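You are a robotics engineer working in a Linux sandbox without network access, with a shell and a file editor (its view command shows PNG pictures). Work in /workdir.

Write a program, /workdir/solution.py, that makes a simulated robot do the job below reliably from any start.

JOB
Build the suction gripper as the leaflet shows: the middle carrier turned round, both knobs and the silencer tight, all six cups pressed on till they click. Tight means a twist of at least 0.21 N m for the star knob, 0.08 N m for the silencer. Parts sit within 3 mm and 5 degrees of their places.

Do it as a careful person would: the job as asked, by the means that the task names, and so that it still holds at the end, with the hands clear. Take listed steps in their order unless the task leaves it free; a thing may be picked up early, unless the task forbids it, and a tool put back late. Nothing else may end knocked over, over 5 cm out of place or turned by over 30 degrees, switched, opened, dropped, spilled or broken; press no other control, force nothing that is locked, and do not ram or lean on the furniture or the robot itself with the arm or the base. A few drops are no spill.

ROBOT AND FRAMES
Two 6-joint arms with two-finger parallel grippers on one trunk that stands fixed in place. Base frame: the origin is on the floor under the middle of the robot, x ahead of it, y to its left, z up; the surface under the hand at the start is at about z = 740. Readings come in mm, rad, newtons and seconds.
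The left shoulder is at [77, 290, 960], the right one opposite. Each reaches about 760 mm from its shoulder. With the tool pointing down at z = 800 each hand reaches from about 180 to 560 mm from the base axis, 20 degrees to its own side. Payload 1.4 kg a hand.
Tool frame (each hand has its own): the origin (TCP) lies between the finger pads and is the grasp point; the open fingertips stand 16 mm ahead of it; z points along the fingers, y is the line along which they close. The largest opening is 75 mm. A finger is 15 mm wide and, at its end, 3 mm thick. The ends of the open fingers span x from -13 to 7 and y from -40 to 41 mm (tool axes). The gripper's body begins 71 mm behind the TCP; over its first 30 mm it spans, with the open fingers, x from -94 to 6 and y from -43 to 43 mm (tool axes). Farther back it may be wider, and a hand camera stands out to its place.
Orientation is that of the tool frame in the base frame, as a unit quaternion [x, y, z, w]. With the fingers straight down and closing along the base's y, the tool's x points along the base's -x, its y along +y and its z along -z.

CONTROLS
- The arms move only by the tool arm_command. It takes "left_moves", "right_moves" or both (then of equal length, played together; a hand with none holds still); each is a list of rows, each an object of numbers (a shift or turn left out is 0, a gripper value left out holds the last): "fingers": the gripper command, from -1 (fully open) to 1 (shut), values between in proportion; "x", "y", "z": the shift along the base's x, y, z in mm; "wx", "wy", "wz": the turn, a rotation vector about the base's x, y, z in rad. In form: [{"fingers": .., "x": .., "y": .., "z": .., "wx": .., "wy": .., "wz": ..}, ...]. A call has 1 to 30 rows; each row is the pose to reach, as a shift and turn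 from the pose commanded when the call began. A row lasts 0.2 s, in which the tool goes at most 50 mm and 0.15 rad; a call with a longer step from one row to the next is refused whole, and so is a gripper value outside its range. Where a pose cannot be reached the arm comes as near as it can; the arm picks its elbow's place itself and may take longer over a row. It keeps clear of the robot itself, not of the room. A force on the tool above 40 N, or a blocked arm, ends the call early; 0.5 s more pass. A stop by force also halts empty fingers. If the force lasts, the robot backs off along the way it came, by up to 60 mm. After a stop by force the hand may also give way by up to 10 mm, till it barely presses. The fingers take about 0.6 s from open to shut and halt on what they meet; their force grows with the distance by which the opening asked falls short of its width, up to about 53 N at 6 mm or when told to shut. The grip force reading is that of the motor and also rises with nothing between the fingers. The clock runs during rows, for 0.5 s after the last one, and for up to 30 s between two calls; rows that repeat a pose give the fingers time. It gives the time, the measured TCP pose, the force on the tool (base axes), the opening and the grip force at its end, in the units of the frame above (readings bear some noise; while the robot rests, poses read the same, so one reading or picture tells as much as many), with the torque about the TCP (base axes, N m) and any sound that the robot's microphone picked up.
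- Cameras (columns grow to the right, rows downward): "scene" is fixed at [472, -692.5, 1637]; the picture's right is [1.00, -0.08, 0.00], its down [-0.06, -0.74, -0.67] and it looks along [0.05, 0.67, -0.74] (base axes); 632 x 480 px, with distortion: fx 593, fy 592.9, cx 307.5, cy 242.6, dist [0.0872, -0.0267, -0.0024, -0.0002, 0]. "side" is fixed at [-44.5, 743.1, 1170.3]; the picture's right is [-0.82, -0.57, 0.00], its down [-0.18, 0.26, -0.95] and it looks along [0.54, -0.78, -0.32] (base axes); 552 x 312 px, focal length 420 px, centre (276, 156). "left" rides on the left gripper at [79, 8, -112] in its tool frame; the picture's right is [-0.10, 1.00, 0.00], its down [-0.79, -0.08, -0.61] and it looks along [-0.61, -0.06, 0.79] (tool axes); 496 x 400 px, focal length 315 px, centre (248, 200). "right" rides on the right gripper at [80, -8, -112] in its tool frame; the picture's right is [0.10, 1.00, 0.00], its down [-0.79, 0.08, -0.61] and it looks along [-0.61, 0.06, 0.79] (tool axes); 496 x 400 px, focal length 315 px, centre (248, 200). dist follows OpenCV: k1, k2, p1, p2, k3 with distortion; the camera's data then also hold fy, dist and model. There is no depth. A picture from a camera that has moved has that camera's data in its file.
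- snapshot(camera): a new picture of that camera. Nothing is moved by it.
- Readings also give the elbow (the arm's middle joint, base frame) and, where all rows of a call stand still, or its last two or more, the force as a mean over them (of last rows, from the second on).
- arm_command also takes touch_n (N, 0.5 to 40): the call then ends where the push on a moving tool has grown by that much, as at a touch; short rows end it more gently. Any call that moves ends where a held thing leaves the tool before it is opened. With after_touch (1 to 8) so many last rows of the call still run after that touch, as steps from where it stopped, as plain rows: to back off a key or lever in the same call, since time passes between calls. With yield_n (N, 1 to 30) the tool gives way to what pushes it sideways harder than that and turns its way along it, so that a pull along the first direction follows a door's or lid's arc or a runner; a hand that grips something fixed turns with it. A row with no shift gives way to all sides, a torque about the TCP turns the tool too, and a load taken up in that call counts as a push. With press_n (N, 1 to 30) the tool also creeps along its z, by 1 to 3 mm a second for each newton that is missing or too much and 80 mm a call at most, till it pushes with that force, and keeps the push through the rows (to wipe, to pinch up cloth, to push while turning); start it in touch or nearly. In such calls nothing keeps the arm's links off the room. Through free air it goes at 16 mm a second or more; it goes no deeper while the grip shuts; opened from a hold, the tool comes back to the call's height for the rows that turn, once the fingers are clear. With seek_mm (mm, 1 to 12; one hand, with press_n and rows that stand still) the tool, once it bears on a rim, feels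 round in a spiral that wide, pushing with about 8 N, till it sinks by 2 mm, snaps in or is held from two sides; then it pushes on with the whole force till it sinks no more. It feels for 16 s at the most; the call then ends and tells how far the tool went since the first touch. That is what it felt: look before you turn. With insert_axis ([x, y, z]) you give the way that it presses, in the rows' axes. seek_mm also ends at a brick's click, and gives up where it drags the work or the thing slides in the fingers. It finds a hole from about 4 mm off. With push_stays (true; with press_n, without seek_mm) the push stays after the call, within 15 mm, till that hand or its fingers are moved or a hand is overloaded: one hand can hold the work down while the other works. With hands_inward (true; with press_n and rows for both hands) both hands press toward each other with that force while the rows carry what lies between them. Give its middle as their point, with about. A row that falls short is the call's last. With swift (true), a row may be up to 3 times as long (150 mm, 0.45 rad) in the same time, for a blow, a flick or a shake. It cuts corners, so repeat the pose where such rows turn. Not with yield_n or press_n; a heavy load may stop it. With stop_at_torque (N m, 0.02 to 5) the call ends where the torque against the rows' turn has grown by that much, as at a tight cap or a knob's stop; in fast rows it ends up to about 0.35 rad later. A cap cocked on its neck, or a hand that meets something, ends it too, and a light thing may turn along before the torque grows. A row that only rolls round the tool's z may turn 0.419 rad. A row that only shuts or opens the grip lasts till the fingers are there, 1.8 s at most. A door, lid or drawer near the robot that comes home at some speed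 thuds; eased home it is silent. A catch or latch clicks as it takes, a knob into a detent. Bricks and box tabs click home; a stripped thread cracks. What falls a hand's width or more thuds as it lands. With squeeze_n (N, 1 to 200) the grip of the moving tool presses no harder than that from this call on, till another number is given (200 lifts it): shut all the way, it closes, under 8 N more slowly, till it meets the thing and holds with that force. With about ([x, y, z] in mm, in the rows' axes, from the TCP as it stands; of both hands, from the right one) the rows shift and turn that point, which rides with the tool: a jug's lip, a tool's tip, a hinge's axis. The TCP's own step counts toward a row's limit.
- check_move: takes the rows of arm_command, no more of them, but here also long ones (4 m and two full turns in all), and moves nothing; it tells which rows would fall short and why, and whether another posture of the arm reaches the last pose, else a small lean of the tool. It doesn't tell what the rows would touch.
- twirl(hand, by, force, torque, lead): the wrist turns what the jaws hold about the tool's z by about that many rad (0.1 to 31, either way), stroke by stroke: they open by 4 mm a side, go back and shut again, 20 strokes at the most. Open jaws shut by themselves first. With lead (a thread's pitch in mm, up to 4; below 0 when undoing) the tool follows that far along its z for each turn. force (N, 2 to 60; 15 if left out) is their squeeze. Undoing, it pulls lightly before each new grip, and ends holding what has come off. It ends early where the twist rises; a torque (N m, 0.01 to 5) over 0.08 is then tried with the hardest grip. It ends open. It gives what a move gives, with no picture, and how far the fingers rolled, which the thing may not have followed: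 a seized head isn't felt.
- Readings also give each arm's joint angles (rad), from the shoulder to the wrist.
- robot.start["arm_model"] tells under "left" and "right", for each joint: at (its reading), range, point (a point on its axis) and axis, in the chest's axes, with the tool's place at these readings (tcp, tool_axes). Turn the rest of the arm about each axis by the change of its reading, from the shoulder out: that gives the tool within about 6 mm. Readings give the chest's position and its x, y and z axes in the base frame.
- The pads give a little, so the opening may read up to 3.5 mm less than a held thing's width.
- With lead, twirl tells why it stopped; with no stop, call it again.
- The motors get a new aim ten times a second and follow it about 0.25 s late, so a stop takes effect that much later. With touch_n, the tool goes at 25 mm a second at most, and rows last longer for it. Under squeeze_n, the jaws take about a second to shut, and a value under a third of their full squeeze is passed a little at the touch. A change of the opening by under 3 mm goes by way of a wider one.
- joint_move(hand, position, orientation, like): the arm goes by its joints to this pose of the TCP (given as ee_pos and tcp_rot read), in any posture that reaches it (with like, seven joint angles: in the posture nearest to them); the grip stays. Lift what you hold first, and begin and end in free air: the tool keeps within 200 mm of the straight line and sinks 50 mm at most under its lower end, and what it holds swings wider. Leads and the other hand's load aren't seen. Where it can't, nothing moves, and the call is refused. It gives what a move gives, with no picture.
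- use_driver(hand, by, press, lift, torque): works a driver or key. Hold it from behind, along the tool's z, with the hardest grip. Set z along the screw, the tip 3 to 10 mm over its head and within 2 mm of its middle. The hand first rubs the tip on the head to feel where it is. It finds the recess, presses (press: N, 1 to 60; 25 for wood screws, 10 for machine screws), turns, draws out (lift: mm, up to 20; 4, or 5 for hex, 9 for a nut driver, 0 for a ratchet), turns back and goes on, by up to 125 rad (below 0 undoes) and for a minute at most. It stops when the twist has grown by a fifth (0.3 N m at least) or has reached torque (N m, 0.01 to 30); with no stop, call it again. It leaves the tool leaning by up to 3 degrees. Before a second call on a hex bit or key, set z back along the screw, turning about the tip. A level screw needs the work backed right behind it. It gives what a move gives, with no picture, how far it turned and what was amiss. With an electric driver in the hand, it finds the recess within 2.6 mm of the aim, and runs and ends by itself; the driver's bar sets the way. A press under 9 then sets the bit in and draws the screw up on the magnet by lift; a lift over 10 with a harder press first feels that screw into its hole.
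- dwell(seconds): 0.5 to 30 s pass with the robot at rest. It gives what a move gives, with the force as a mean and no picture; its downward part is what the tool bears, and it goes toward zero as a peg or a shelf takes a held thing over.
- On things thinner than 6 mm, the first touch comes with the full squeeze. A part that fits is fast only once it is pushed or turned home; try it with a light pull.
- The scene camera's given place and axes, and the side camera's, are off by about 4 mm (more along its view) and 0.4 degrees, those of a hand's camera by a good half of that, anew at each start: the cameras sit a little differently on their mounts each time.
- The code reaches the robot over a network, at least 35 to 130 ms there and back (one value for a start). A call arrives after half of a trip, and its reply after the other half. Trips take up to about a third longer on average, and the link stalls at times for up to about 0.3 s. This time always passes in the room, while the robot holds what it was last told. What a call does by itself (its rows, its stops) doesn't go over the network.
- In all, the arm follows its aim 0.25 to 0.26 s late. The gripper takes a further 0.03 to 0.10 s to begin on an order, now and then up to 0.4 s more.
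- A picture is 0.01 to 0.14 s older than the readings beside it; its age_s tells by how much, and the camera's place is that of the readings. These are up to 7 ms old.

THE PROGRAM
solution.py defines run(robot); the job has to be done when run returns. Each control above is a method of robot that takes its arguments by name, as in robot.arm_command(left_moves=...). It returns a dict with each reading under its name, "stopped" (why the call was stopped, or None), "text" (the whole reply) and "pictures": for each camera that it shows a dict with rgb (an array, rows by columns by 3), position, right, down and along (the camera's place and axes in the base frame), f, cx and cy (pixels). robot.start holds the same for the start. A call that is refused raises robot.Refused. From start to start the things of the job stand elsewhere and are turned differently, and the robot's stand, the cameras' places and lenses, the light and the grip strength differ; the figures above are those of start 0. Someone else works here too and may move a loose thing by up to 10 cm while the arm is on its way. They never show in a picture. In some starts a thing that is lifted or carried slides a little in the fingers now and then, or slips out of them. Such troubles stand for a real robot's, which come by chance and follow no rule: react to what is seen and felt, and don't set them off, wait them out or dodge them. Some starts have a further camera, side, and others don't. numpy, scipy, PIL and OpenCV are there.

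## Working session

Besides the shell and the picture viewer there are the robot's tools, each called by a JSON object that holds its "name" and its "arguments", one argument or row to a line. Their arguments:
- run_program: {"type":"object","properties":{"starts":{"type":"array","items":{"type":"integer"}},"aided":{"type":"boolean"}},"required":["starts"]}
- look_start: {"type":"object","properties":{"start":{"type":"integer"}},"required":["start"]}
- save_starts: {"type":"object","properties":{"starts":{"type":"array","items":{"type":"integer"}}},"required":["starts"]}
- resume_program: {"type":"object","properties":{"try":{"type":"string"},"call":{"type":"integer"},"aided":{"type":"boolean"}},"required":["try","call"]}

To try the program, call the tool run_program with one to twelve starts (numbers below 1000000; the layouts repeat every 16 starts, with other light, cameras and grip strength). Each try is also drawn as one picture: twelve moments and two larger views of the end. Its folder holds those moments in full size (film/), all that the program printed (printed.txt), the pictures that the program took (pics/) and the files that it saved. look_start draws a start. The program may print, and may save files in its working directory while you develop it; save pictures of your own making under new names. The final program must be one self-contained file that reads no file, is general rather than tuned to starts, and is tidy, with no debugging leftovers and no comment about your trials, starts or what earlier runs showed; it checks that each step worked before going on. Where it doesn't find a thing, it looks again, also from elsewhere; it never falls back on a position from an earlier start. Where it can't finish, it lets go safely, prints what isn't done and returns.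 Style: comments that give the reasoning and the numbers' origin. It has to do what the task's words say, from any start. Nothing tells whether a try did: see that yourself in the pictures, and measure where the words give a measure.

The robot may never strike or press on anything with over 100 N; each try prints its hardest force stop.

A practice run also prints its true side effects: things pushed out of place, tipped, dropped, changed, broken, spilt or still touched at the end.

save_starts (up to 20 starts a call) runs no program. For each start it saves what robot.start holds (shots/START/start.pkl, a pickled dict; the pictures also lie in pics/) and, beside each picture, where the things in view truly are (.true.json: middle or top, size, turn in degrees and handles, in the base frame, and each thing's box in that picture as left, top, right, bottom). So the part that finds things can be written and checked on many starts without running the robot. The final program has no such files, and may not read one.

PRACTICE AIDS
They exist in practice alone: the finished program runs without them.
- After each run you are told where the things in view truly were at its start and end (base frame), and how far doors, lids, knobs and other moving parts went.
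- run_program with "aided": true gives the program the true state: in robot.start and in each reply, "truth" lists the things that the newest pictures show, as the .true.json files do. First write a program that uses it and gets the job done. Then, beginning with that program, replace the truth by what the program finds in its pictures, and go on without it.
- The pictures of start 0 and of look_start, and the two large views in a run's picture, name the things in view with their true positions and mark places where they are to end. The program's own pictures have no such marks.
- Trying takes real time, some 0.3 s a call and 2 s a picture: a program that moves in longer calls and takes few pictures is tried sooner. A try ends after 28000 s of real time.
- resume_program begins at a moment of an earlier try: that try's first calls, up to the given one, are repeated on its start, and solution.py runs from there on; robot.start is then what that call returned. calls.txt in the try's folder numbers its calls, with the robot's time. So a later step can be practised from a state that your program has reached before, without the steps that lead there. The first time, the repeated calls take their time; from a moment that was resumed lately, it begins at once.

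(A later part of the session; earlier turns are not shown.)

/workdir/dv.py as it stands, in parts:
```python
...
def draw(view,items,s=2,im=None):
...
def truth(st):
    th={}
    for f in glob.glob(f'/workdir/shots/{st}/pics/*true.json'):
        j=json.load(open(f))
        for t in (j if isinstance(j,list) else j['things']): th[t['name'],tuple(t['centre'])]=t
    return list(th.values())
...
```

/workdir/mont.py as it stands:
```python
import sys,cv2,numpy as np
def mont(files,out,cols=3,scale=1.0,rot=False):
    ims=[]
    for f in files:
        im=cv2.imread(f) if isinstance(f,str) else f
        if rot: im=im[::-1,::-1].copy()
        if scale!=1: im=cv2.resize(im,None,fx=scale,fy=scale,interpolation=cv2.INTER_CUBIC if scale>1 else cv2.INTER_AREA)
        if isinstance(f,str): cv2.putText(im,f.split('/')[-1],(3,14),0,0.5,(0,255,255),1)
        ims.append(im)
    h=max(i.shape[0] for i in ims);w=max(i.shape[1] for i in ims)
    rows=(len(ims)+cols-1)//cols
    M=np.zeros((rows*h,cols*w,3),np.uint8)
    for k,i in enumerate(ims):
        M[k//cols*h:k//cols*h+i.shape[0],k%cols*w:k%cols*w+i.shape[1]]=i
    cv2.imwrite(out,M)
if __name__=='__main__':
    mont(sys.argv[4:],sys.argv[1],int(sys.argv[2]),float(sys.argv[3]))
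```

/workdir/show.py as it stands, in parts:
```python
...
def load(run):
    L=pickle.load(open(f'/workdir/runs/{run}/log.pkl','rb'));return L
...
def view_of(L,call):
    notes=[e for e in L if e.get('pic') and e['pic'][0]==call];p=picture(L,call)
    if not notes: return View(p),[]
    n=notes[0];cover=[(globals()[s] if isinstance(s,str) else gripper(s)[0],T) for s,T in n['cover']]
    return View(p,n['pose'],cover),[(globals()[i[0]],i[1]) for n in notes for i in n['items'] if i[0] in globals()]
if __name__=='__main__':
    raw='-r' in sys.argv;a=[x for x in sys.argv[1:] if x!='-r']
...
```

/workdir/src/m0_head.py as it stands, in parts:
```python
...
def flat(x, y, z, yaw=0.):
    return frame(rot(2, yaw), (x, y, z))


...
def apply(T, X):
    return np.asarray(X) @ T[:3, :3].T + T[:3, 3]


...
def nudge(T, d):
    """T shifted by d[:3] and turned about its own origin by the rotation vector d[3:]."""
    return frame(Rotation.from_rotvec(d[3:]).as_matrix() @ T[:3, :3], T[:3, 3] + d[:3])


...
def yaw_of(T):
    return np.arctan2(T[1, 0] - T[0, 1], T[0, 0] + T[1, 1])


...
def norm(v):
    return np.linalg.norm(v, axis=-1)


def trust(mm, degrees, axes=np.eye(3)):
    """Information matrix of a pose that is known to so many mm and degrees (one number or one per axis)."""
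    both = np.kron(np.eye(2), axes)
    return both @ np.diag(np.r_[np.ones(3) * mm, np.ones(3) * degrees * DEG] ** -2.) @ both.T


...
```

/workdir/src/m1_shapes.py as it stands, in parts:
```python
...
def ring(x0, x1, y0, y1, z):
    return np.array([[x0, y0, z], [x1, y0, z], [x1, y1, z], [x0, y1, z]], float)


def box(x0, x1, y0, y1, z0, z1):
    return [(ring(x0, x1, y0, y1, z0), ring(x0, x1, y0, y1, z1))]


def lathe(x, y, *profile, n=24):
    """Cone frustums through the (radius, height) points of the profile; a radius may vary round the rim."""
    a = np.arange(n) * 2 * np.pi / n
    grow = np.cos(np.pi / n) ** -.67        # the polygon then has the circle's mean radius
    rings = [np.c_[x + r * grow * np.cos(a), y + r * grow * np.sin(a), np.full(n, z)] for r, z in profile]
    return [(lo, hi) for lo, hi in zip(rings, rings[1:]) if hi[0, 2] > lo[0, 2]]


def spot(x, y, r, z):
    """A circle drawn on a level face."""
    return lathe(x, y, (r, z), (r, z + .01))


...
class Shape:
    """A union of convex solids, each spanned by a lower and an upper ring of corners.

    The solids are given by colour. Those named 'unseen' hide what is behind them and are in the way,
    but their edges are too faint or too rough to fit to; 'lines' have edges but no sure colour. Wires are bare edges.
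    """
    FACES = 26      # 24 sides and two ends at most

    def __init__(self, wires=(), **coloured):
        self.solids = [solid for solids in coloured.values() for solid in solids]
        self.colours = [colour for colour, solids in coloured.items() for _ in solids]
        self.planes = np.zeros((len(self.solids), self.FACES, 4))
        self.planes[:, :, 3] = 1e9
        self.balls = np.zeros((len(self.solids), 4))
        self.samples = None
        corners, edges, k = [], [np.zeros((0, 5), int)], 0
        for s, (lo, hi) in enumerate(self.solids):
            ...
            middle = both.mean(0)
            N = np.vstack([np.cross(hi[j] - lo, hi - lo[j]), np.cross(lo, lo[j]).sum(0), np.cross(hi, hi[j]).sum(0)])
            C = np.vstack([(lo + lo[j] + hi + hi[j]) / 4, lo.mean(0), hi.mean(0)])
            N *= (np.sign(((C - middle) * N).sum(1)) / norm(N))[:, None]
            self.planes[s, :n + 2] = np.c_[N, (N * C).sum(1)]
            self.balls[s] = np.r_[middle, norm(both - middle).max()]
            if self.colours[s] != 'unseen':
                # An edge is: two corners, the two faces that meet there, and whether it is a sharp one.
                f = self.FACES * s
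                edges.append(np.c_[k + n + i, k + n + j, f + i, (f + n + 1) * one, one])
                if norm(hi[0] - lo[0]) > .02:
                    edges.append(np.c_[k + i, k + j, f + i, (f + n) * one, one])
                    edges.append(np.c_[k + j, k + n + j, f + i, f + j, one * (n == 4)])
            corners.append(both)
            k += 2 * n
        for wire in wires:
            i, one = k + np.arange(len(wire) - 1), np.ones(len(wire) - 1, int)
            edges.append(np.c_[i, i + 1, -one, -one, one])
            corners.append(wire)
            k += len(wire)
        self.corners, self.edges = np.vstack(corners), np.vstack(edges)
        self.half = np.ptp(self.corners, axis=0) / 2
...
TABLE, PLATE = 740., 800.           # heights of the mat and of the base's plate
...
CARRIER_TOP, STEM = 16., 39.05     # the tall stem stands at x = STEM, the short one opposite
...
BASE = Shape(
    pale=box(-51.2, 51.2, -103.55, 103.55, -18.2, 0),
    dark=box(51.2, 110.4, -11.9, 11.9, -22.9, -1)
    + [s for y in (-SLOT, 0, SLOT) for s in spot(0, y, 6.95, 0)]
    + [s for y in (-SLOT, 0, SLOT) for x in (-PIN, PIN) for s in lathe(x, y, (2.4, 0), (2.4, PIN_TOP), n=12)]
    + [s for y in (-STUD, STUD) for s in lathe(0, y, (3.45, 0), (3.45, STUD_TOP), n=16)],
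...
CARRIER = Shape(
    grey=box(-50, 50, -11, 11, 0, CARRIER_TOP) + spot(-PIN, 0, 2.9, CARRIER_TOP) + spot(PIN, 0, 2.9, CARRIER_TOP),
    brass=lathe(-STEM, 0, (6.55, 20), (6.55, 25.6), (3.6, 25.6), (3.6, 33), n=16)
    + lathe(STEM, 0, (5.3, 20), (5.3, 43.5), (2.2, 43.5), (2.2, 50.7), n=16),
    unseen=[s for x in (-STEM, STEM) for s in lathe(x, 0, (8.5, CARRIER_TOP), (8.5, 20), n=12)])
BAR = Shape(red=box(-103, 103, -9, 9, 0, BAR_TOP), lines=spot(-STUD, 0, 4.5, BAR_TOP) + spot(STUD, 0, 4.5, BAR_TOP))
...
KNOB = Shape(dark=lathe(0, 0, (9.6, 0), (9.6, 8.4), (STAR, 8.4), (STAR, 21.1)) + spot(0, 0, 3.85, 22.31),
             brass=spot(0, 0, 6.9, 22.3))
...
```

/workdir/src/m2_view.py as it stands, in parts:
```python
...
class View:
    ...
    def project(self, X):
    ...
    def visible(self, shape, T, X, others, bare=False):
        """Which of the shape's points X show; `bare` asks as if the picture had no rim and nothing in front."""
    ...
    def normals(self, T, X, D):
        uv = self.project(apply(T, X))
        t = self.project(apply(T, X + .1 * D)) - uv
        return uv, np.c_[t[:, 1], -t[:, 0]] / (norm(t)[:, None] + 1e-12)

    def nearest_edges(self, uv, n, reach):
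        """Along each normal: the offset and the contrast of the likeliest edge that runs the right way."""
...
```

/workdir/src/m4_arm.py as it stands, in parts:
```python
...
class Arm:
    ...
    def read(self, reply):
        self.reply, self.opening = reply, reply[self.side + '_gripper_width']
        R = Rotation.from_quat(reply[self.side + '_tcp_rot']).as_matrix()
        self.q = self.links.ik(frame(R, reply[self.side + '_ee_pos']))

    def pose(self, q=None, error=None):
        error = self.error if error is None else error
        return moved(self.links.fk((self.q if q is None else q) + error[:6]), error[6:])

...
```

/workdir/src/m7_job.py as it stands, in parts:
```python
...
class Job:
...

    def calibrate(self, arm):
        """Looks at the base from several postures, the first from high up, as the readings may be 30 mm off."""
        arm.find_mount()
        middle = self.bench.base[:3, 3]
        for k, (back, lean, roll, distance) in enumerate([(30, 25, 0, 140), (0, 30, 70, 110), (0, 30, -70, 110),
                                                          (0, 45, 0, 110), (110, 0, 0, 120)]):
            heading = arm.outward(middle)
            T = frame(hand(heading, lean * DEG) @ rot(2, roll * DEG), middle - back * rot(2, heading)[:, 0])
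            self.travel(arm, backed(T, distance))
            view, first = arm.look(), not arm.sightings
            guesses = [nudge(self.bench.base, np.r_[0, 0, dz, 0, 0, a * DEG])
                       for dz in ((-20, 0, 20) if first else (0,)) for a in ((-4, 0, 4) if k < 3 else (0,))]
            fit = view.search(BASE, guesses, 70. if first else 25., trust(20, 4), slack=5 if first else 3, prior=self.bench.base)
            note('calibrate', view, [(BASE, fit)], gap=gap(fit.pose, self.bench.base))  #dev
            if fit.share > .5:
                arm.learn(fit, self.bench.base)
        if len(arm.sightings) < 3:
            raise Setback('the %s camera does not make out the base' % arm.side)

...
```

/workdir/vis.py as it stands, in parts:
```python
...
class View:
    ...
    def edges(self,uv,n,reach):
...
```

View /workdir/v/a.png

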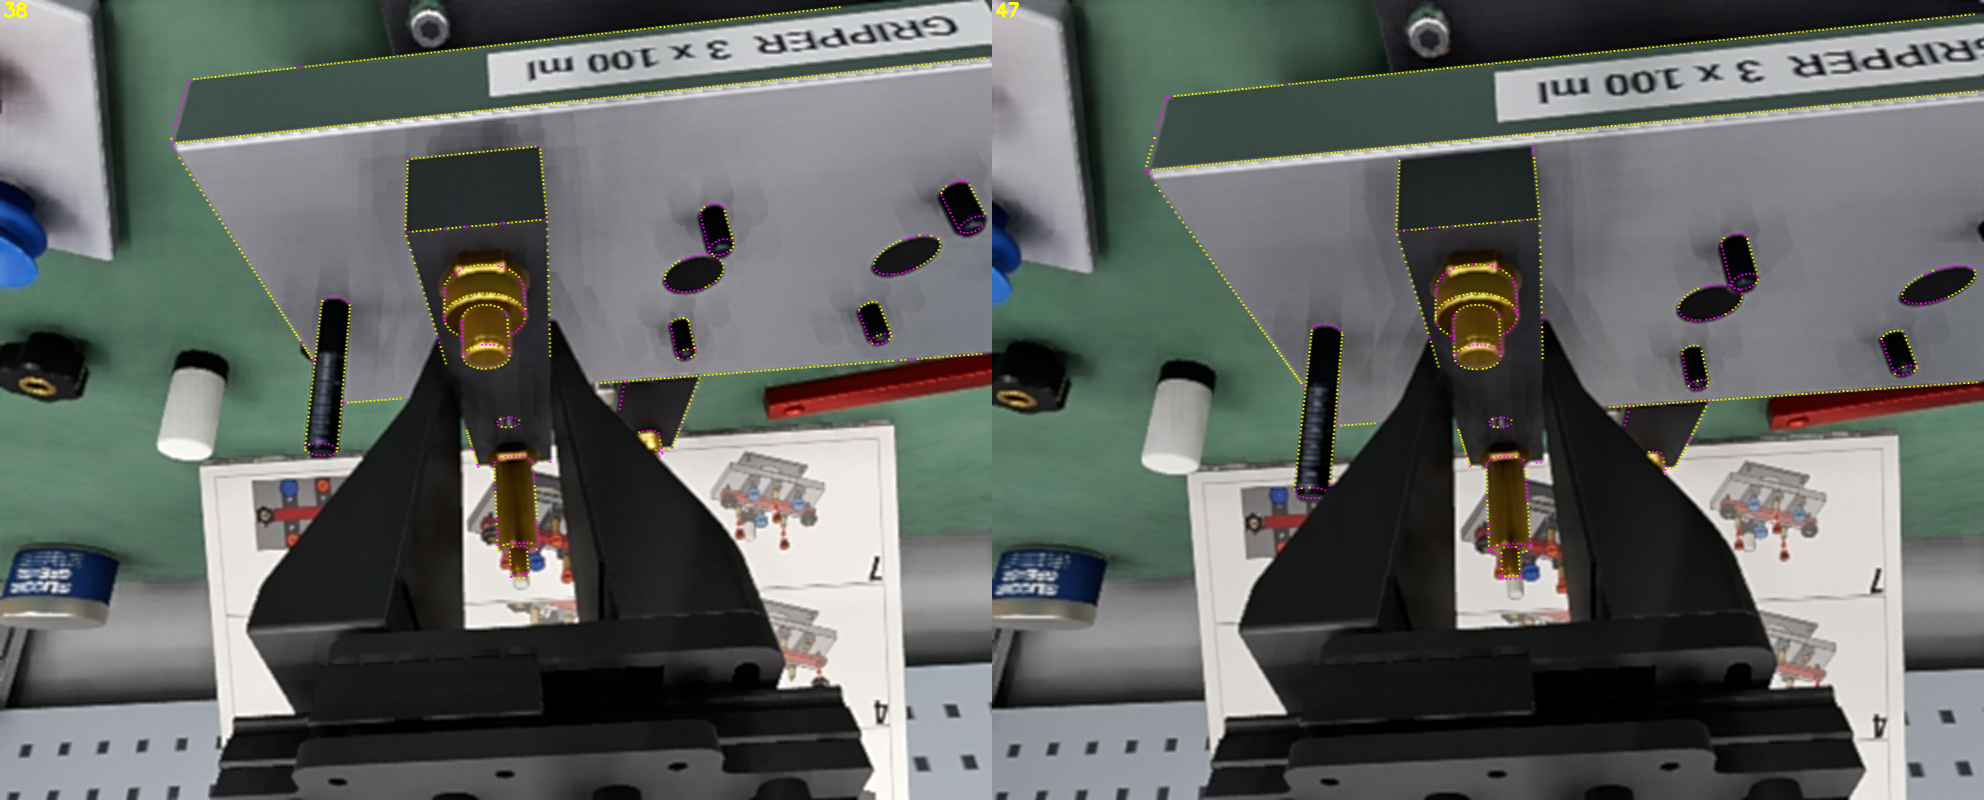

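```bash
cd /workdir; export OMP_NUM_THREADS=1; cat > z1.py <<'E'
from show import *
# z1.py run call x0 y0 w h scale [gamma]
L=load(sys.argv[1]);c=int(sys.argv[2]);x0,y0,w,h,s=map(int,sys.argv[3:8]);g=float(sys.argv[8]) if len(sys.argv)>8 else 1
v,items=view_of(L,c)
raw=cv2.resize((255*(v.rgb[:,:,::-1]/255)**g).astype(np.uint8),None,fx=s,fy=s,interpolation=cv2.INTER_CUBIC)
im=draw(v,[(sh,T,[o for o in items if o[1] is not T]) for sh,T in items],s,raw.copy())
cv2.imwrite('v/a.png',np.hstack([a[y0*s:(y0+h)*s,x0*s:(x0+w)*s] for a in (raw,im)]))
E
python3 z1.py 008_start9 94 20 20 240 280 4 .6; python3 - <<'E'
from dv import *
for t in truth(9): print(t['name'],t['centre'],t['size'],t['yaw'],t.get('foot_top_z'))
E
```

```text
cup carrier [359.0, 170.0, 766.0] [100.0, 22.0, 51.0] -35.0 [740.0, 791.0]
cup carrier [419.0, 284.0, 766.0] [100.0, 22.0, 51.0] -1.0 [740.0, 791.0]
cup carrier [521.0, 210.0, 766.0] [100.0, 22.0, 51.0] 26.0 [740.0, 791.0]
clamp bar [666.0, 213.0, 746.0] [206.0, 18.0, 12.0] -78.0 [740.0, 752.0]
large suction cup [498.0, -164.0, 762.0] [27.0, 27.0, 24.0] -120.0 [750.0, 774.0]
small suction cup [457.0, -140.0, 759.0] [19.0, 19.0, 19.0] -120.0 [750.0, 769.0]
large suction cup [475.0, -203.0, 762.0] [27.0, 27.0, 24.0] -120.0 [750.0, 774.0]
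small suction cup [434.0, -179.0, 759.0] [19.0, 19.0, 19.0] -120.0 [750.0, 769.0]
large suction cup [453.0, -242.0, 762.0] [27.0, 27.0, 24.0] -120.0 [750.0, 774.0]
small suction cup [411.0, -218.0, 759.0] [19.0, 19.0, 19.0] -120.0 [750.0, 769.0]
star knob [583.0, -87.0, 751.0] [29.0, 34.0, 22.0] -75.0 [740.0, 762.0]
star knob [586.0, -219.0, 751.0] [29.0, 34.0, 22.0] -57.0 [740.0, 762.0]
silencer [611.0, -164.0, 762.0] [23.0, 23.0, 45.0] -125.0 [740.0, 785.0]
peg board [455.0, -191.0, 748.0] [144.0, 92.0, 16.0] -120.0 [740.0, 756.0]
```

View /workdir/v/a.png

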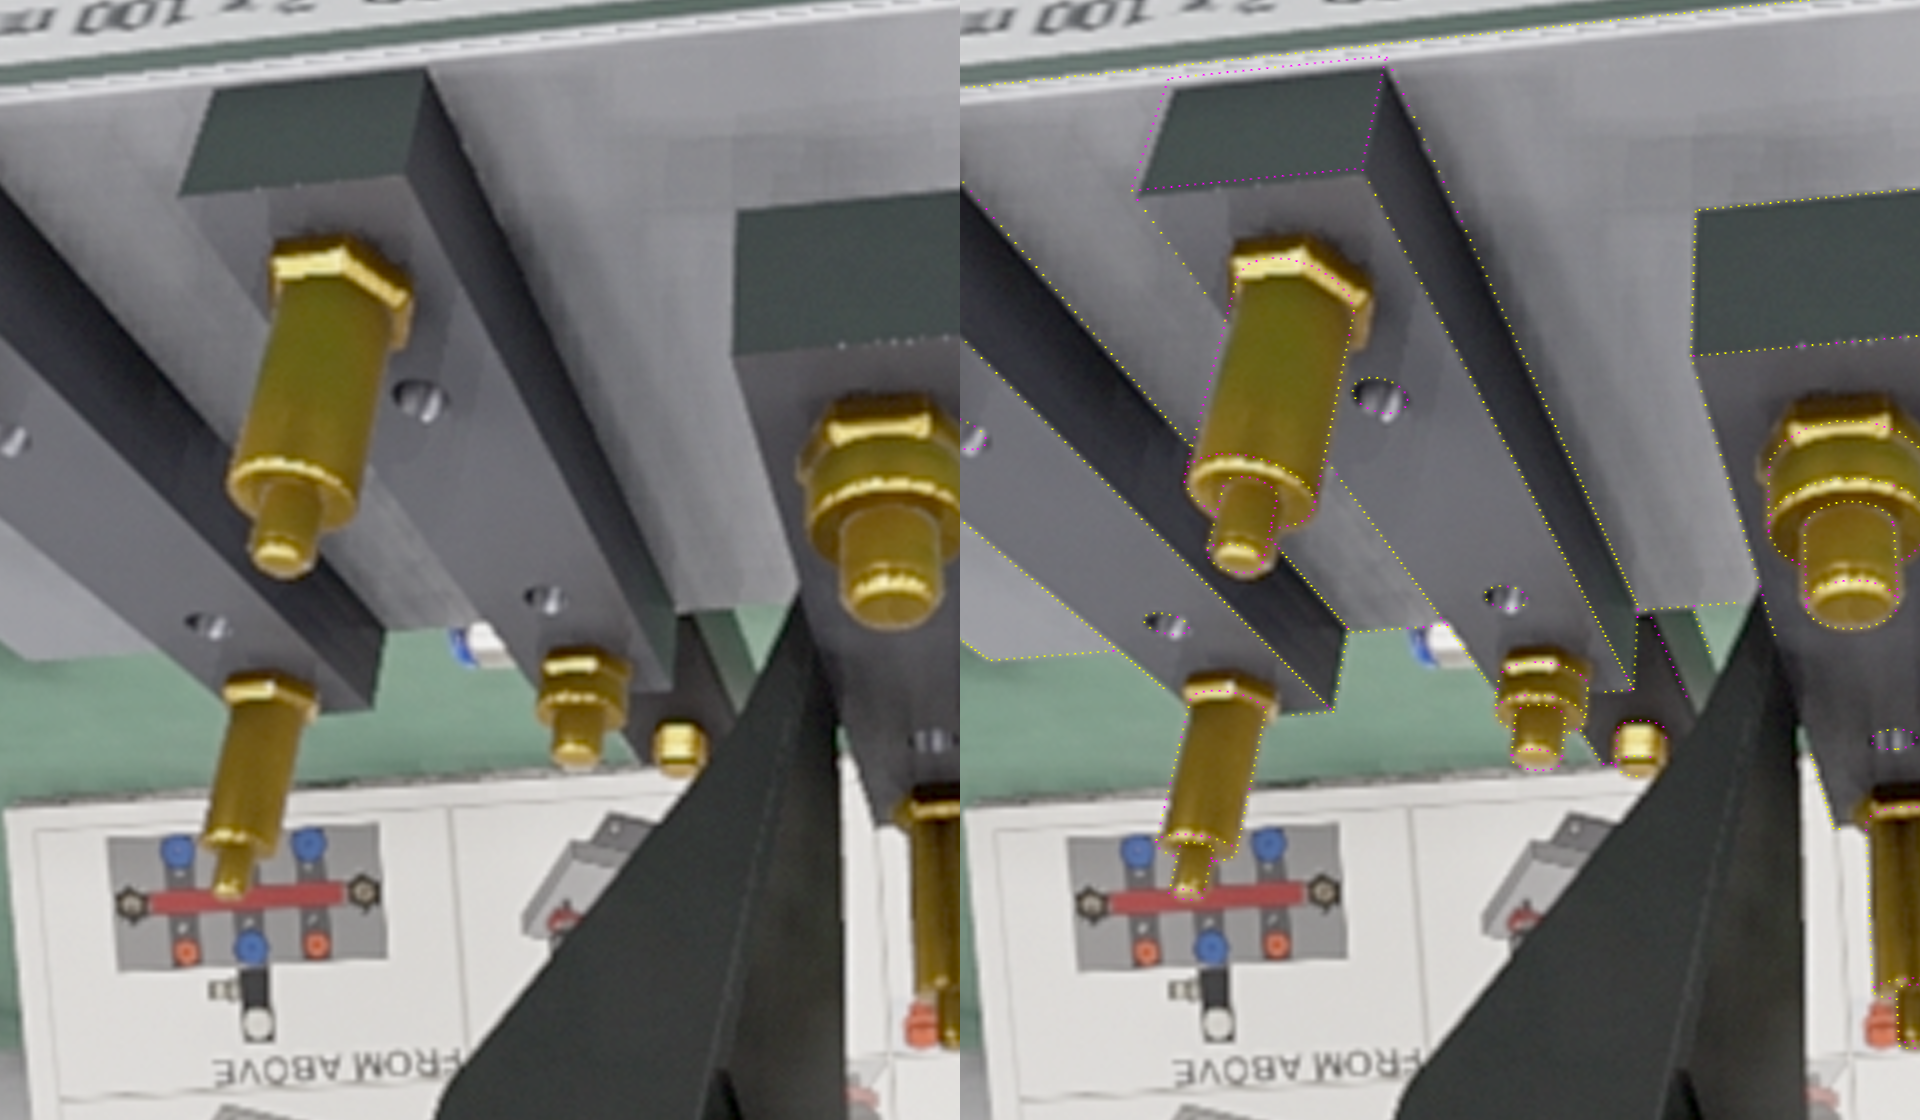

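```bash
cd /workdir; export OMP_NUM_THREADS=1; python3 - <<'E'
import re
s=open('src/m1_shapes.py').read()
s=s.replace("""                f = self.FACES * s
                edges.append(np.c_[k + n + i, k + n + j, f + i, (f + n + 1) * one, one])
                if norm(hi[0] - lo[0]) > .02:
                    edges.append(np.c_[k + i, k + j, f + i, (f + n) * one, one])
                    edges.append(np.c_[k + j, k + n + j, f + i, f + j, one * (n == 4)])
""","""                # A bevel's edges lie too close together to tell apart, so they count only where they are the rim.
                f, height = self.FACES * s, abs(hi[0, 2] - lo[0, 2])
                sharp = one * (not .02 < height < self.BEVEL)
                edges.append(np.c_[k + n + i, k + n + j, f + i, (f + n + 1) * one, sharp])
                if height > .02:
                    edges.append(np.c_[k + j, k + n + j, f + i, f + j, sharp * (n == 4)])
                if height > self.BEVEL:
                    edges.append(np.c_[k + i, k + j, f + i, (f + n) * one, one])
""")
s=s.replace("    FACES = 26      # 24 sides and two ends at most\n","    FACES = 26      # 24 sides and two ends at most\n    BEVEL = 1.9     # a solid lower than this is a bevel\n")
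open('src/m1_shapes.py','w').write(s)
E
cat > ba.py <<'E'
from show import *
import scipy.sparse as sp
def bevelled(hx,hy,b,z0,b0):
    r=lambda d,z:ring(-hx+d,hx-d,-hy+d,hy-d,z)
    return [(r(0,z0),r(0,-b)),(r(0,-b),r(b,0))]
P0=dict(hx=52,hy=104.3,b=1.2,th=18.2,slot=50,pin=21,pr=2.45,ph=10,pc=.7,st=89.3,sr=3.5,sh=40,sc=.7,dr=7,nx=97.3,nr=4.8,nz=7,nc=.7,ex=110.6,ey=12,ez=-1,eb=-23,
  stem=39,r1=6.55,z1=25.6,p1=3.6,t1=33,c1=.7,r2=5.3,z2=43.5,p2=2.3,t2=51,c2=.7,hr=2.9,ch=16,br=4.5,bh=12,bias=0)
def shapes(p):
    g=type('G',(),p)
    base=Shape(pale=bevelled(g.hx,g.hy,g.b,-g.th,0),
      dark=box(g.hx,g.ex,-g.ey,g.ey,g.eb,g.ez)+[s for y in(-g.slot,0,g.slot) for s in spot(0,y,g.dr,0)]
       +[s for y in(-g.slot,0,g.slot) for x in(-g.pin,g.pin) for s in lathe(x,y,(g.pr,0),(g.pr,g.ph-g.pc),(g.pr-g.pc,g.ph),n=12)]
       +[s for y in(-g.st,g.st) for s in lathe(0,y,(g.sr,0),(g.sr,g.sh-g.sc),(g.sr-g.sc,g.sh),n=16)],
      brass=lathe(g.nx,0,(g.nr,g.ez),(g.nr,g.nz-g.nc),(g.nr-g.nc,g.nz)),
      unseen=box(-56, 56, -56, 56, TABLE - PLATE, -52) + box(-25, 25, -25, 25, -52, -18) + box(63, 83, -36, 0, -21, -3))
    car=Shape(grey=box(-50,50,-11,11,0,g.ch)+spot(-g.pin,0,g.hr,g.ch)+spot(g.pin,0,g.hr,g.ch),
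      brass=lathe(-g.stem,0,(g.r1,20),(g.r1,g.z1),(g.p1,g.z1),(g.p1,g.t1-g.c1),(g.p1-g.c1,g.t1),n=16)+lathe(g.stem,0,(g.r2,20),(g.r2,g.z2),(g.p2,g.z2),(g.p2,g.t2-g.c2),(g.p2-g.c2,g.t2),n=16),
      unseen=[s for x in (-STEM, STEM) for s in lathe(x, 0, (8.5, CARRIER_TOP), (8.5, 20), n=12)])
    bar=Shape(red=box(-103,103,-9,9,0,g.bh),lines=spot(-g.st,0,g.br,g.bh)+spot(g.st,0,g.br,g.bh))
    return [(base,np.eye(4))]+[(car,flat(0,y*g.slot,0,np.pi*(y==0))) for y in(-1,0,1)]+[(bar,flat(0,0,g.ch,np.pi/2))]
def outl(v,shape,T,others,spacing=2.5):
    planes = shape.planes.reshape(-1, 4)
    front = np.r_[planes[:, :3] @ apply(inv(T), v.pose[:3, 3]) > planes[:, 3], True]
    a, b, f, g, sharp = shape.edges.T
    keep = (front[f] != front[g]) | (front[f] & (sharp > 0));a,b=a[keep],b[keep]
    A, B = shape.corners[a], shape.corners[b]
    length = np.minimum(norm(v.project(apply(T, A)) - v.project(apply(T, B))), 900) + 1e-9
    end = np.cumsum(length);along = np.arange(spacing / 2, end[-1], spacing);e = np.searchsorted(end, along)
    fr=((end[e] - along) / length[e])[:, None];X = B[e] + (A - B)[e] * fr
    ok = v.visible(shape, T, X, others);D = (A - B)[e[ok]]
    return a[e][ok],b[e][ok],fr[ok],X[ok],D/norm(D)[:,None]
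if __name__=='__main__':
  pics=[]
  for run in sys.argv[1:]:
    L=load(run);last=None
    for e in L:
        if e['tag'] in('base','calibrate') and e.get('pic') and e['pic'][1]!='scene' and e['items'][0][2]>.5:
            v,items=view_of(L,e['call']);B=e['items'][0][1];name=e['items'][0][0]
            n={'BASE':0,'ASSEMBLY31':1,'ASSEMBLY40':2,'ASSEMBLY49':3}.get(name,4)
            if n==4 and name!='ASSEMBLY52': print(name)
            rel=inv(B)@v.pose
            if last is not None and norm(gap(rel,last)[:3])<8: continue
            last=rel
            held=[(s,inv(B)@T) for s,T in items if s in(CARRIER,BAR,KNOB)]
            v.cover=[(s,inv(B)@T) for s,T in v.cover]+held;v.pose=rel
            use=[k for k in range(n+1) if not(run=='008_start2' and k==2)]
            if run=='008_start2' and n>=2: v.cover.append((CARRIER,flat(0,0,0)))
            pics.append((run,e['call'],v,use))
  print(len(pics));p=dict(P0);names=list(p);runs=sorted({x[0] for x in pics});off={(r,k):np.zeros(3) for r in runs for k in range(1,5)};keys=list(off)
  N=len(names)+3*len(keys)
  for it,reach in enumerate([3,3,2,2,1.5,1.5,1.5,1.5,1.5,1.5]):
    S=shapes(p);C=[apply(T,s.corners) for s,T in S]
    dC=[]
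    for n in names:
        S2=shapes({**p,n:p[n]+.01});dC.append([(apply(T,s.corners)-c)*100 for (s,T),c in zip(S2,C)])
    dC=[np.array([d[k] for d in dC]) for k in range(5)]
    H=np.zeros((N,N));g=np.zeros(N);back=[];tot=0;cnt=0
    for run,call,v,use in pics:
        poses={k:(S[k][1] if k==0 else flat(*(S[k][1][:3,3]+[*off[run,k][:2],0]),yaw_of(S[k][1])+off[run,k][2]/50)) for k in use}
        Js,Jc,r,w=[],[],[],[]
        for k in use:
            T=poses[k];a,b,fr,X,D=outl(v,S[k][0],T,[(S[j][0],poses[j]) for j in use if j!=k])
            if not len(X): continue
            uv,n=v.normals(T,X,D);o,c=v.nearest_edges(uv,n,reach);W=apply(T,X);Pc=apply(inv(v.pose),W)
            at=(uv+o[:,None]*n).astype(np.float32)[None];pol=np.sign(sum(cv2.remap(gg,at,None,cv2.INTER_LINEAR)[0].sum(1)*n[:,i] for i,gg in enumerate((v.gx,v.gy))))
            o=o-p['bias']*pol
            m=n*v.f/Pc[:,2:];pull=np.c_[m,-(m*Pc[:,:2]).sum(1)/Pc[:,2]]@v.pose[:3,:3].T
            J=np.zeros((len(X),N));J[:,:len(names)]=np.einsum('pkj,kj->kp',dC[k][:,b]*(1-fr)+dC[k][:,a]*fr,pull);J[:,names.index('bias')]=pol
            if k:
                i=len(names)+3*keys.index((run,k));J[:,i:i+2]=pull[:,:2];J[:,i+2]=np.cross(W-T[:3,3],pull)[:,2]/50
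            Js.append(J);Jc.append(np.c_[pull,np.cross(W,pull)]);r.append(o);w.append(c/(c+15)/(1+(o/(.3*reach))**2)/.36)
            tot+=((c>0)&(abs(o)<.5)).sum();cnt+=len(o)
        J,K,r,w=map(np.concatenate,(Js,Jc,r,w));A=np.linalg.inv(K.T@(K*w[:,None])+trust(5,2));Bm=K.T@(J*w[:,None]);gc=K.T@(w*r)
        H+=J.T@(J*w[:,None])-Bm.T@A@Bm;g+=J.T@(w*r)-Bm.T@A@gc;back.append((A,Bm,gc))
    x=np.r_[[p[n]-P0[n] for n in names],np.concatenate([off[k] for k in keys])]
    pri=np.r_[[{'ch':.01,'bh':.01,'t2':.05}.get(n,.3) for n in names],np.full(3*len(keys),.1)]**-2.
    d=np.linalg.solve(H+np.diag(pri),g-pri*x)
    for i,n in enumerate(names): p[n]+=d[i]
    for n in('b','pc','sc','nc','c1','c2'): p[n]=float(np.clip(p[n],.1,1.8))
    for i,k in enumerate(keys): off[k]=off[k]+d[len(names)+3*i:][:3]
    for (run,call,v,use),(A,Bm,gc) in zip(pics,back):
        v.pose=inv(nudge(np.eye(4),A@(gc-Bm@d)))@v.pose
    print(it,'%.3f'%(tot/cnt),' '.join('%s=%.2f'%kv for kv in p.items()),flush=True)
  for k in keys:
    if abs(off[k]).max()>.001: print(k,['%.2f'%a for a in off[k]])
  pickle.dump(p,open('ba.pkl','wb'))
E
python3 -c "
from show import *
print([k for k in globals() if k.startswith('ASSEMBLY')],len(BASE.solids))"; time python3 ba.py 007_start0 007_start2 008_start0 008_start2 008_start9
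```

```text
['ASSEMBLY26', 'ASSEMBLY35', 'ASSEMBLY44', 'ASSEMBLY47', 'ASSEMBLY49', 'ASSEMBLY51', 'ASSEMBLY53', 'ASSEMBLY58', 'ASSEMBLY63', 'ASSEMBLY68', 'ASSEMBLY73', 'ASSEMBLY78', 'ASSEMBLY83'] 17
ASSEMBLY26
ASSEMBLY26
ASSEMBLY26
ASSEMBLY26
ASSEMBLY35
ASSEMBLY35
ASSEMBLY35
ASSEMBLY35
ASSEMBLY35
ASSEMBLY35
ASSEMBLY44
ASSEMBLY44
ASSEMBLY44
ASSEMBLY26
ASSEMBLY26
ASSEMBLY26
ASSEMBLY35
ASSEMBLY35
ASSEMBLY35
ASSEMBLY35
ASSEMBLY35
ASSEMBLY26
ASSEMBLY26
ASSEMBLY26
ASSEMBLY35
ASSEMBLY35
ASSEMBLY35
ASSEMBLY35
ASSEMBLY35
ASSEMBLY35
ASSEMBLY35
ASSEMBLY35
ASSEMBLY35
ASSEMBLY35
ASSEMBLY44
ASSEMBLY44
ASSEMBLY44
ASSEMBLY47
ASSEMBLY47
ASSEMBLY47
114
0 0.313 hx=52.63 hy=105.19 b=1.79 th=17.57 slot=50.39 pin=21.07 pr=2.44 ph=10.24 pc=0.86 st=89.75 sr=3.45 sh=40.70 sc=1.27 dr=6.90 nx=97.95 nr=4.73 nz=6.40 nc=0.24 ex=111.23 ey=11.97 ez=-1.61 eb=-23.73 stem=39.15 r1=6.63 z1=25.55 p1=3.59 t1=32.82 c1=0.29 r2=5.27 z2=43.67 p2=2.27 t2=50.99 c2=0.29 hr=2.85 ch=15.94 br=4.21 bh=11.98 bias=0.18
1 0.426 hx=52.88 hy=105.48 b=1.80 th=17.28 slot=50.51 pin=21.08 pr=2.43 ph=10.49 pc=0.95 st=89.93 sr=3.43 sh=40.77 sc=1.20 dr=6.87 nx=98.24 nr=4.68 nz=6.36 nc=0.21 ex=111.54 ey=11.98 ez=-1.80 eb=-23.96 stem=39.18 r1=6.67 z1=25.59 p1=3.56 t1=32.80 c1=0.14 r2=5.22 z2=43.74 p2=2.26 t2=51.00 c2=0.14 hr=2.84 ch=15.93 br=4.01 bh=11.97 bias=0.23
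2 0.458 hx=52.95 hy=105.54 b=1.80 th=17.15 slot=50.50 pin=21.07 pr=2.44 ph=10.61 pc=1.01 st=89.92 sr=3.45 sh=40.70 sc=1.08 dr=6.89 nx=98.31 nr=4.65 nz=6.55 nc=0.43 ex=111.62 ey=12.00 ez=-1.85 eb=-24.03 stem=39.16 r1=6.69 z1=25.64 p1=3.54 t1=32.83 c1=0.16 r2=5.17 z2=43.71 p2=2.25 t2=51.00 c2=0.12 hr=2.88 ch=15.95 br=3.99 bh=11.98 bias=0.20
3 0.467 hx=52.98 hy=105.57 b=1.80 th=17.11 slot=50.50 pin=21.05 pr=2.45 ph=10.66 pc=1.00 st=89.91 sr=3.46 sh=40.65 sc=1.02 dr=6.91 nx=98.33 nr=4.64 nz=6.60 nc=0.52 ex=111.64 ey=12.02 ez=-1.85 eb=-24.06 stem=39.13 r1=6.70 z1=25.68 p1=3.53 t1=32.85 c1=0.19 r2=5.14 z2=43.67 p2=2.26 t2=51.00 c2=0.12 hr=2.91 ch=15.95 br=3.99 bh=11.98 bias=0.18
4 0.466 hx=52.98 hy=105.58 b=1.80 th=17.08 slot=50.48 pin=21.03 pr=2.47 ph=10.64 pc=0.96 st=89.88 sr=3.48 sh=40.62 sc=0.98 dr=6.94 nx=98.28 nr=4.62 nz=6.70 nc=0.66 ex=111.58 ey=12.03 ez=-1.84 eb=-24.05 stem=39.11 r1=6.70 z1=25.70 p1=3.52 t1=32.92 c1=0.28 r2=5.11 z2=43.62 p2=2.26 t2=51.01 c2=0.12 hr=2.94 ch=15.97 br=4.04 bh=11.99 bias=0.14
5 0.462 hx=52.99 hy=105.59 b=1.80 th=17.08 slot=50.46 pin=21.02 pr=2.48 ph=10.64 pc=0.95 st=89.86 sr=3.49 sh=40.60 sc=0.98 dr=6.96 nx=98.24 nr=4.61 nz=6.73 nc=0.73 ex=111.54 ey=12.04 ez=-1.83 eb=-24.05 stem=39.09 r1=6.71 z1=25.72 p1=3.51 t1=32.95 c1=0.33 r2=5.10 z2=43.57 p2=2.26 t2=51.01 c2=0.13 hr=2.98 ch=15.97 br=4.03 bh=11.99 bias=0.12
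6 0.460 hx=52.99 hy=105.60 b=1.80 th=17.09 slot=50.45 pin=21.01 pr=2.50 ph=10.65 pc=0.95 st=89.84 sr=3.50 sh=40.58 sc=0.95 dr=6.97 nx=98.19 nr=4.60 nz=6.77 nc=0.80 ex=111.50 ey=12.05 ez=-1.82 eb=-24.05 stem=39.07 r1=6.71 z1=25.72 p1=3.51 t1=32.98 c1=0.37 r2=5.09 z2=43.54 p2=2.27 t2=51.01 c2=0.13 hr=3.00 ch=15.97 br=4.03 bh=11.99 bias=0.09
7 0.459 hx=52.99 hy=105.61 b=1.80 th=17.10 slot=50.45 pin=21.00 pr=2.51 ph=10.66 pc=0.95 st=89.83 sr=3.51 sh=40.57 sc=0.94 dr=6.98 nx=98.16 nr=4.60 nz=6.77 nc=0.82 ex=111.47 ey=12.05 ez=-1.80 eb=-24.05 stem=39.05 r1=6.72 z1=25.71 p1=3.51 t1=33.00 c1=0.41 r2=5.08 z2=43.51 p2=2.28 t2=51.01 c2=0.11 hr=3.02 ch=15.97 br=4.04 bh=11.99 bias=0.08
8 0.457 hx=52.98 hy=105.61 b=1.80 th=17.11 slot=50.44 pin=21.00 pr=2.52 ph=10.66 pc=0.95 st=89.82 sr=3.52 sh=40.58 sc=0.95 dr=6.99 nx=98.13 nr=4.59 nz=6.78 nc=0.85 ex=111.44 ey=12.05 ez=-1.79 eb=-24.04 stem=39.04 r1=6.73 z1=25.70 p1=3.50 t1=33.02 c1=0.45 r2=5.06 z2=43.50 p2=2.28 t2=51.01 c2=0.11 hr=3.03 ch=15.97 br=4.02 bh=11.99 bias=0.07
9 0.456 hx=52.98 hy=105.61 b=1.80 th=17.12 slot=50.44 pin=20.99 pr=2.52 ph=10.67 pc=0.96 st=89.82 sr=3.52 sh=40.58 sc=0.95 dr=7.00 nx=98.09 nr=4.58 nz=6.80 nc=0.88 ex=111.41 ey=12.05 ez=-1.78 eb=-24.04 stem=39.03 r1=6.73 z1=25.70 p1=3.51 t1=33.01 c1=0.46 r2=5.06 z2=43.48 p2=2.28 t2=51.01 c2=0.10 hr=3.04 ch=15.97 br=3.99 bh=11.99 bias=0.06
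('008_start0', 1) ['-0.14', '0.29', '0.03']
('008_start0', 2) ['-0.02', '0.34', '-0.13']
('008_start0', 3) ['-0.52', '0.17', '-0.04']
('008_start0', 4) ['0.21', '0.24', '0.12']
('008_start2', 1) ['-0.12', '0.11', '-0.10']
('008_start2', 3) ['0.08', '-0.04', '0.02']
('008_start2', 4) ['-0.04', '0.01', '0.09']
('008_start9', 1) ['-0.25', '0.38', '0.13']
('008_start9', 2) ['-0.28', '0.10', '0.01']
('008_start9', 3) ['-0.37', '0.24', '0.40']
('008_start9', 4) ['-0.26', '-0.24', '0.16']
real	1m11.236s
user	1m3.771s
sys	0m2.244s
```

```bash
cd /workdir; export OMP_NUM_THREADS=1; sed -i "s/n={'BASE':0,'ASSEMBLY31':1,'ASSEMBLY40':2,'ASSEMBLY49':3}.get(name,4)/n={'BASE':0,'ASSEMBLY26':1,'ASSEMBLY35':2,'ASSEMBLY44':3}.get(name,4)/; /name!='ASSEMBLY52'/d; s/np.clip(p\[n\],.1,1.8)/np.clip(p[n],.1,2.6)/; s/^P0=dict(hx=52,hy=104.3,b=1.2,th=18.2/Shape.BEVEL=2.9\nP0=dict(hx=52.7,hy=105.2,b=1.7,th=17.5/" ba.py; time python3 ba.py 007_start0 007_start2 008_start0 008_start2 008_start9 | tail -16;  python3 z1.py 008_start9 10 150 50 240 240 4 .7
```

```text
2 0.587 hx=52.99 hy=105.96 b=2.43 th=17.25 slot=50.55 pin=21.00 pr=2.56 ph=10.71 pc=1.01 st=90.05 sr=3.55 sh=40.84 sc=1.17 dr=7.04 nx=97.94 nr=4.63 nz=6.74 nc=0.61 ex=111.35 ey=12.04 ez=-1.59 eb=-23.92 stem=39.11 r1=6.68 z1=25.66 p1=3.56 t1=32.82 c1=0.16 r2=5.21 z2=43.76 p2=2.30 t2=50.99 c2=0.10 hr=3.04 ch=15.97 br=5.38 bh=11.99 bias=0.03
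3 0.601 hx=52.99 hy=105.93 b=2.47 th=17.24 slot=50.54 pin=20.99 pr=2.58 ph=10.72 pc=0.97 st=90.03 sr=3.57 sh=40.82 sc=1.12 dr=7.06 nx=97.97 nr=4.61 nz=6.79 nc=0.74 ex=111.39 ey=12.05 ez=-1.60 eb=-23.96 stem=39.08 r1=6.70 z1=25.68 p1=3.54 t1=32.85 c1=0.20 r2=5.20 z2=43.74 p2=2.30 t2=51.00 c2=0.12 hr=3.08 ch=15.97 br=5.40 bh=11.99 bias=0.00
4 0.605 hx=52.98 hy=105.90 b=2.50 th=17.22 slot=50.52 pin=20.98 pr=2.60 ph=10.73 pc=0.98 st=90.00 sr=3.58 sh=40.80 sc=1.08 dr=7.08 nx=97.96 nr=4.61 nz=6.87 nc=0.88 ex=111.38 ey=12.07 ez=-1.59 eb=-23.97 stem=39.05 r1=6.70 z1=25.69 p1=3.53 t1=32.93 c1=0.30 r2=5.19 z2=43.71 p2=2.30 t2=51.01 c2=0.15 hr=3.10 ch=15.98 br=5.40 bh=11.99 bias=-0.03
5 0.608 hx=52.97 hy=105.88 b=2.53 th=17.22 slot=50.51 pin=20.98 pr=2.61 ph=10.73 pc=0.99 st=89.98 sr=3.59 sh=40.79 sc=1.06 dr=7.10 nx=97.97 nr=4.60 nz=6.91 nc=0.97 ex=111.39 ey=12.08 ez=-1.59 eb=-23.98 stem=39.04 r1=6.71 z1=25.69 p1=3.52 t1=32.95 c1=0.34 r2=5.19 z2=43.70 p2=2.30 t2=51.01 c2=0.16 hr=3.12 ch=15.98 br=5.40 bh=11.99 bias=-0.05
6 0.609 hx=52.96 hy=105.88 b=2.55 th=17.21 slot=50.50 pin=20.97 pr=2.62 ph=10.75 pc=1.00 st=89.97 sr=3.60 sh=40.79 sc=1.05 dr=7.11 nx=97.96 nr=4.59 nz=6.90 nc=1.00 ex=111.40 ey=12.09 ez=-1.58 eb=-23.99 stem=39.02 r1=6.71 z1=25.69 p1=3.51 t1=32.96 c1=0.37 r2=5.18 z2=43.69 p2=2.31 t2=51.01 c2=0.16 hr=3.13 ch=15.98 br=5.41 bh=11.99 bias=-0.07
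7 0.611 hx=52.96 hy=105.87 b=2.56 th=17.22 slot=50.50 pin=20.97 pr=2.63 ph=10.74 pc=0.99 st=89.96 sr=3.60 sh=40.79 sc=1.03 dr=7.12 nx=97.97 nr=4.59 nz=6.90 nc=1.03 ex=111.41 ey=12.10 ez=-1.59 eb=-24.00 stem=39.01 r1=6.72 z1=25.69 p1=3.50 t1=32.99 c1=0.41 r2=5.18 z2=43.69 p2=2.31 t2=51.01 c2=0.16 hr=3.14 ch=15.98 br=5.42 bh=11.99 bias=-0.08
8 0.612 hx=52.95 hy=105.87 b=2.58 th=17.22 slot=50.49 pin=20.97 pr=2.63 ph=10.76 pc=1.01 st=89.95 sr=3.61 sh=40.78 sc=1.02 dr=7.13 nx=97.97 nr=4.59 nz=6.94 nc=1.08 ex=111.42 ey=12.11 ez=-1.59 eb=-24.01 stem=39.00 r1=6.72 z1=25.69 p1=3.49 t1=32.99 c1=0.41 r2=5.18 z2=43.69 p2=2.32 t2=51.01 c2=0.16 hr=3.15 ch=15.98 br=5.42 bh=11.99 bias=-0.09
9 0.613 hx=52.95 hy=105.87 b=2.58 th=17.22 slot=50.49 pin=20.97 pr=2.64 ph=10.76 pc=1.01 st=89.95 sr=3.61 sh=40.78 sc=1.02 dr=7.13 nx=97.96 nr=4.59 nz=6.93 nc=1.08 ex=111.43 ey=12.11 ez=-1.58 eb=-24.01 stem=38.99 r1=6.72 z1=25.69 p1=3.49 t1=32.98 c1=0.40 r2=5.18 z2=43.69 p2=2.32 t2=51.01 c2=0.16 hr=3.15 ch=15.98 br=5.42 bh=11.99 bias=-0.10
('008_start0', 1) ['-0.02', '0.31', '0.11']
('008_start0', 2) ['0.05', '0.15', '-0.05']
('008_start0', 3) ['-0.39', '-0.02', '-0.02']
('008_start2', 1) ['-0.19', '0.10', '-0.00']
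('008_start9', 1) ['-0.30', '0.40', '0.28']
('008_start9', 2) ['-0.24', '0.02', '0.07']
('008_start9', 3) ['-0.33', '0.09', '0.47']
('008_start9', 4) ['-0.30', '-0.44', '0.13']
real	1m4.333s
user	0m55.717s
sys	0m2.074s
```

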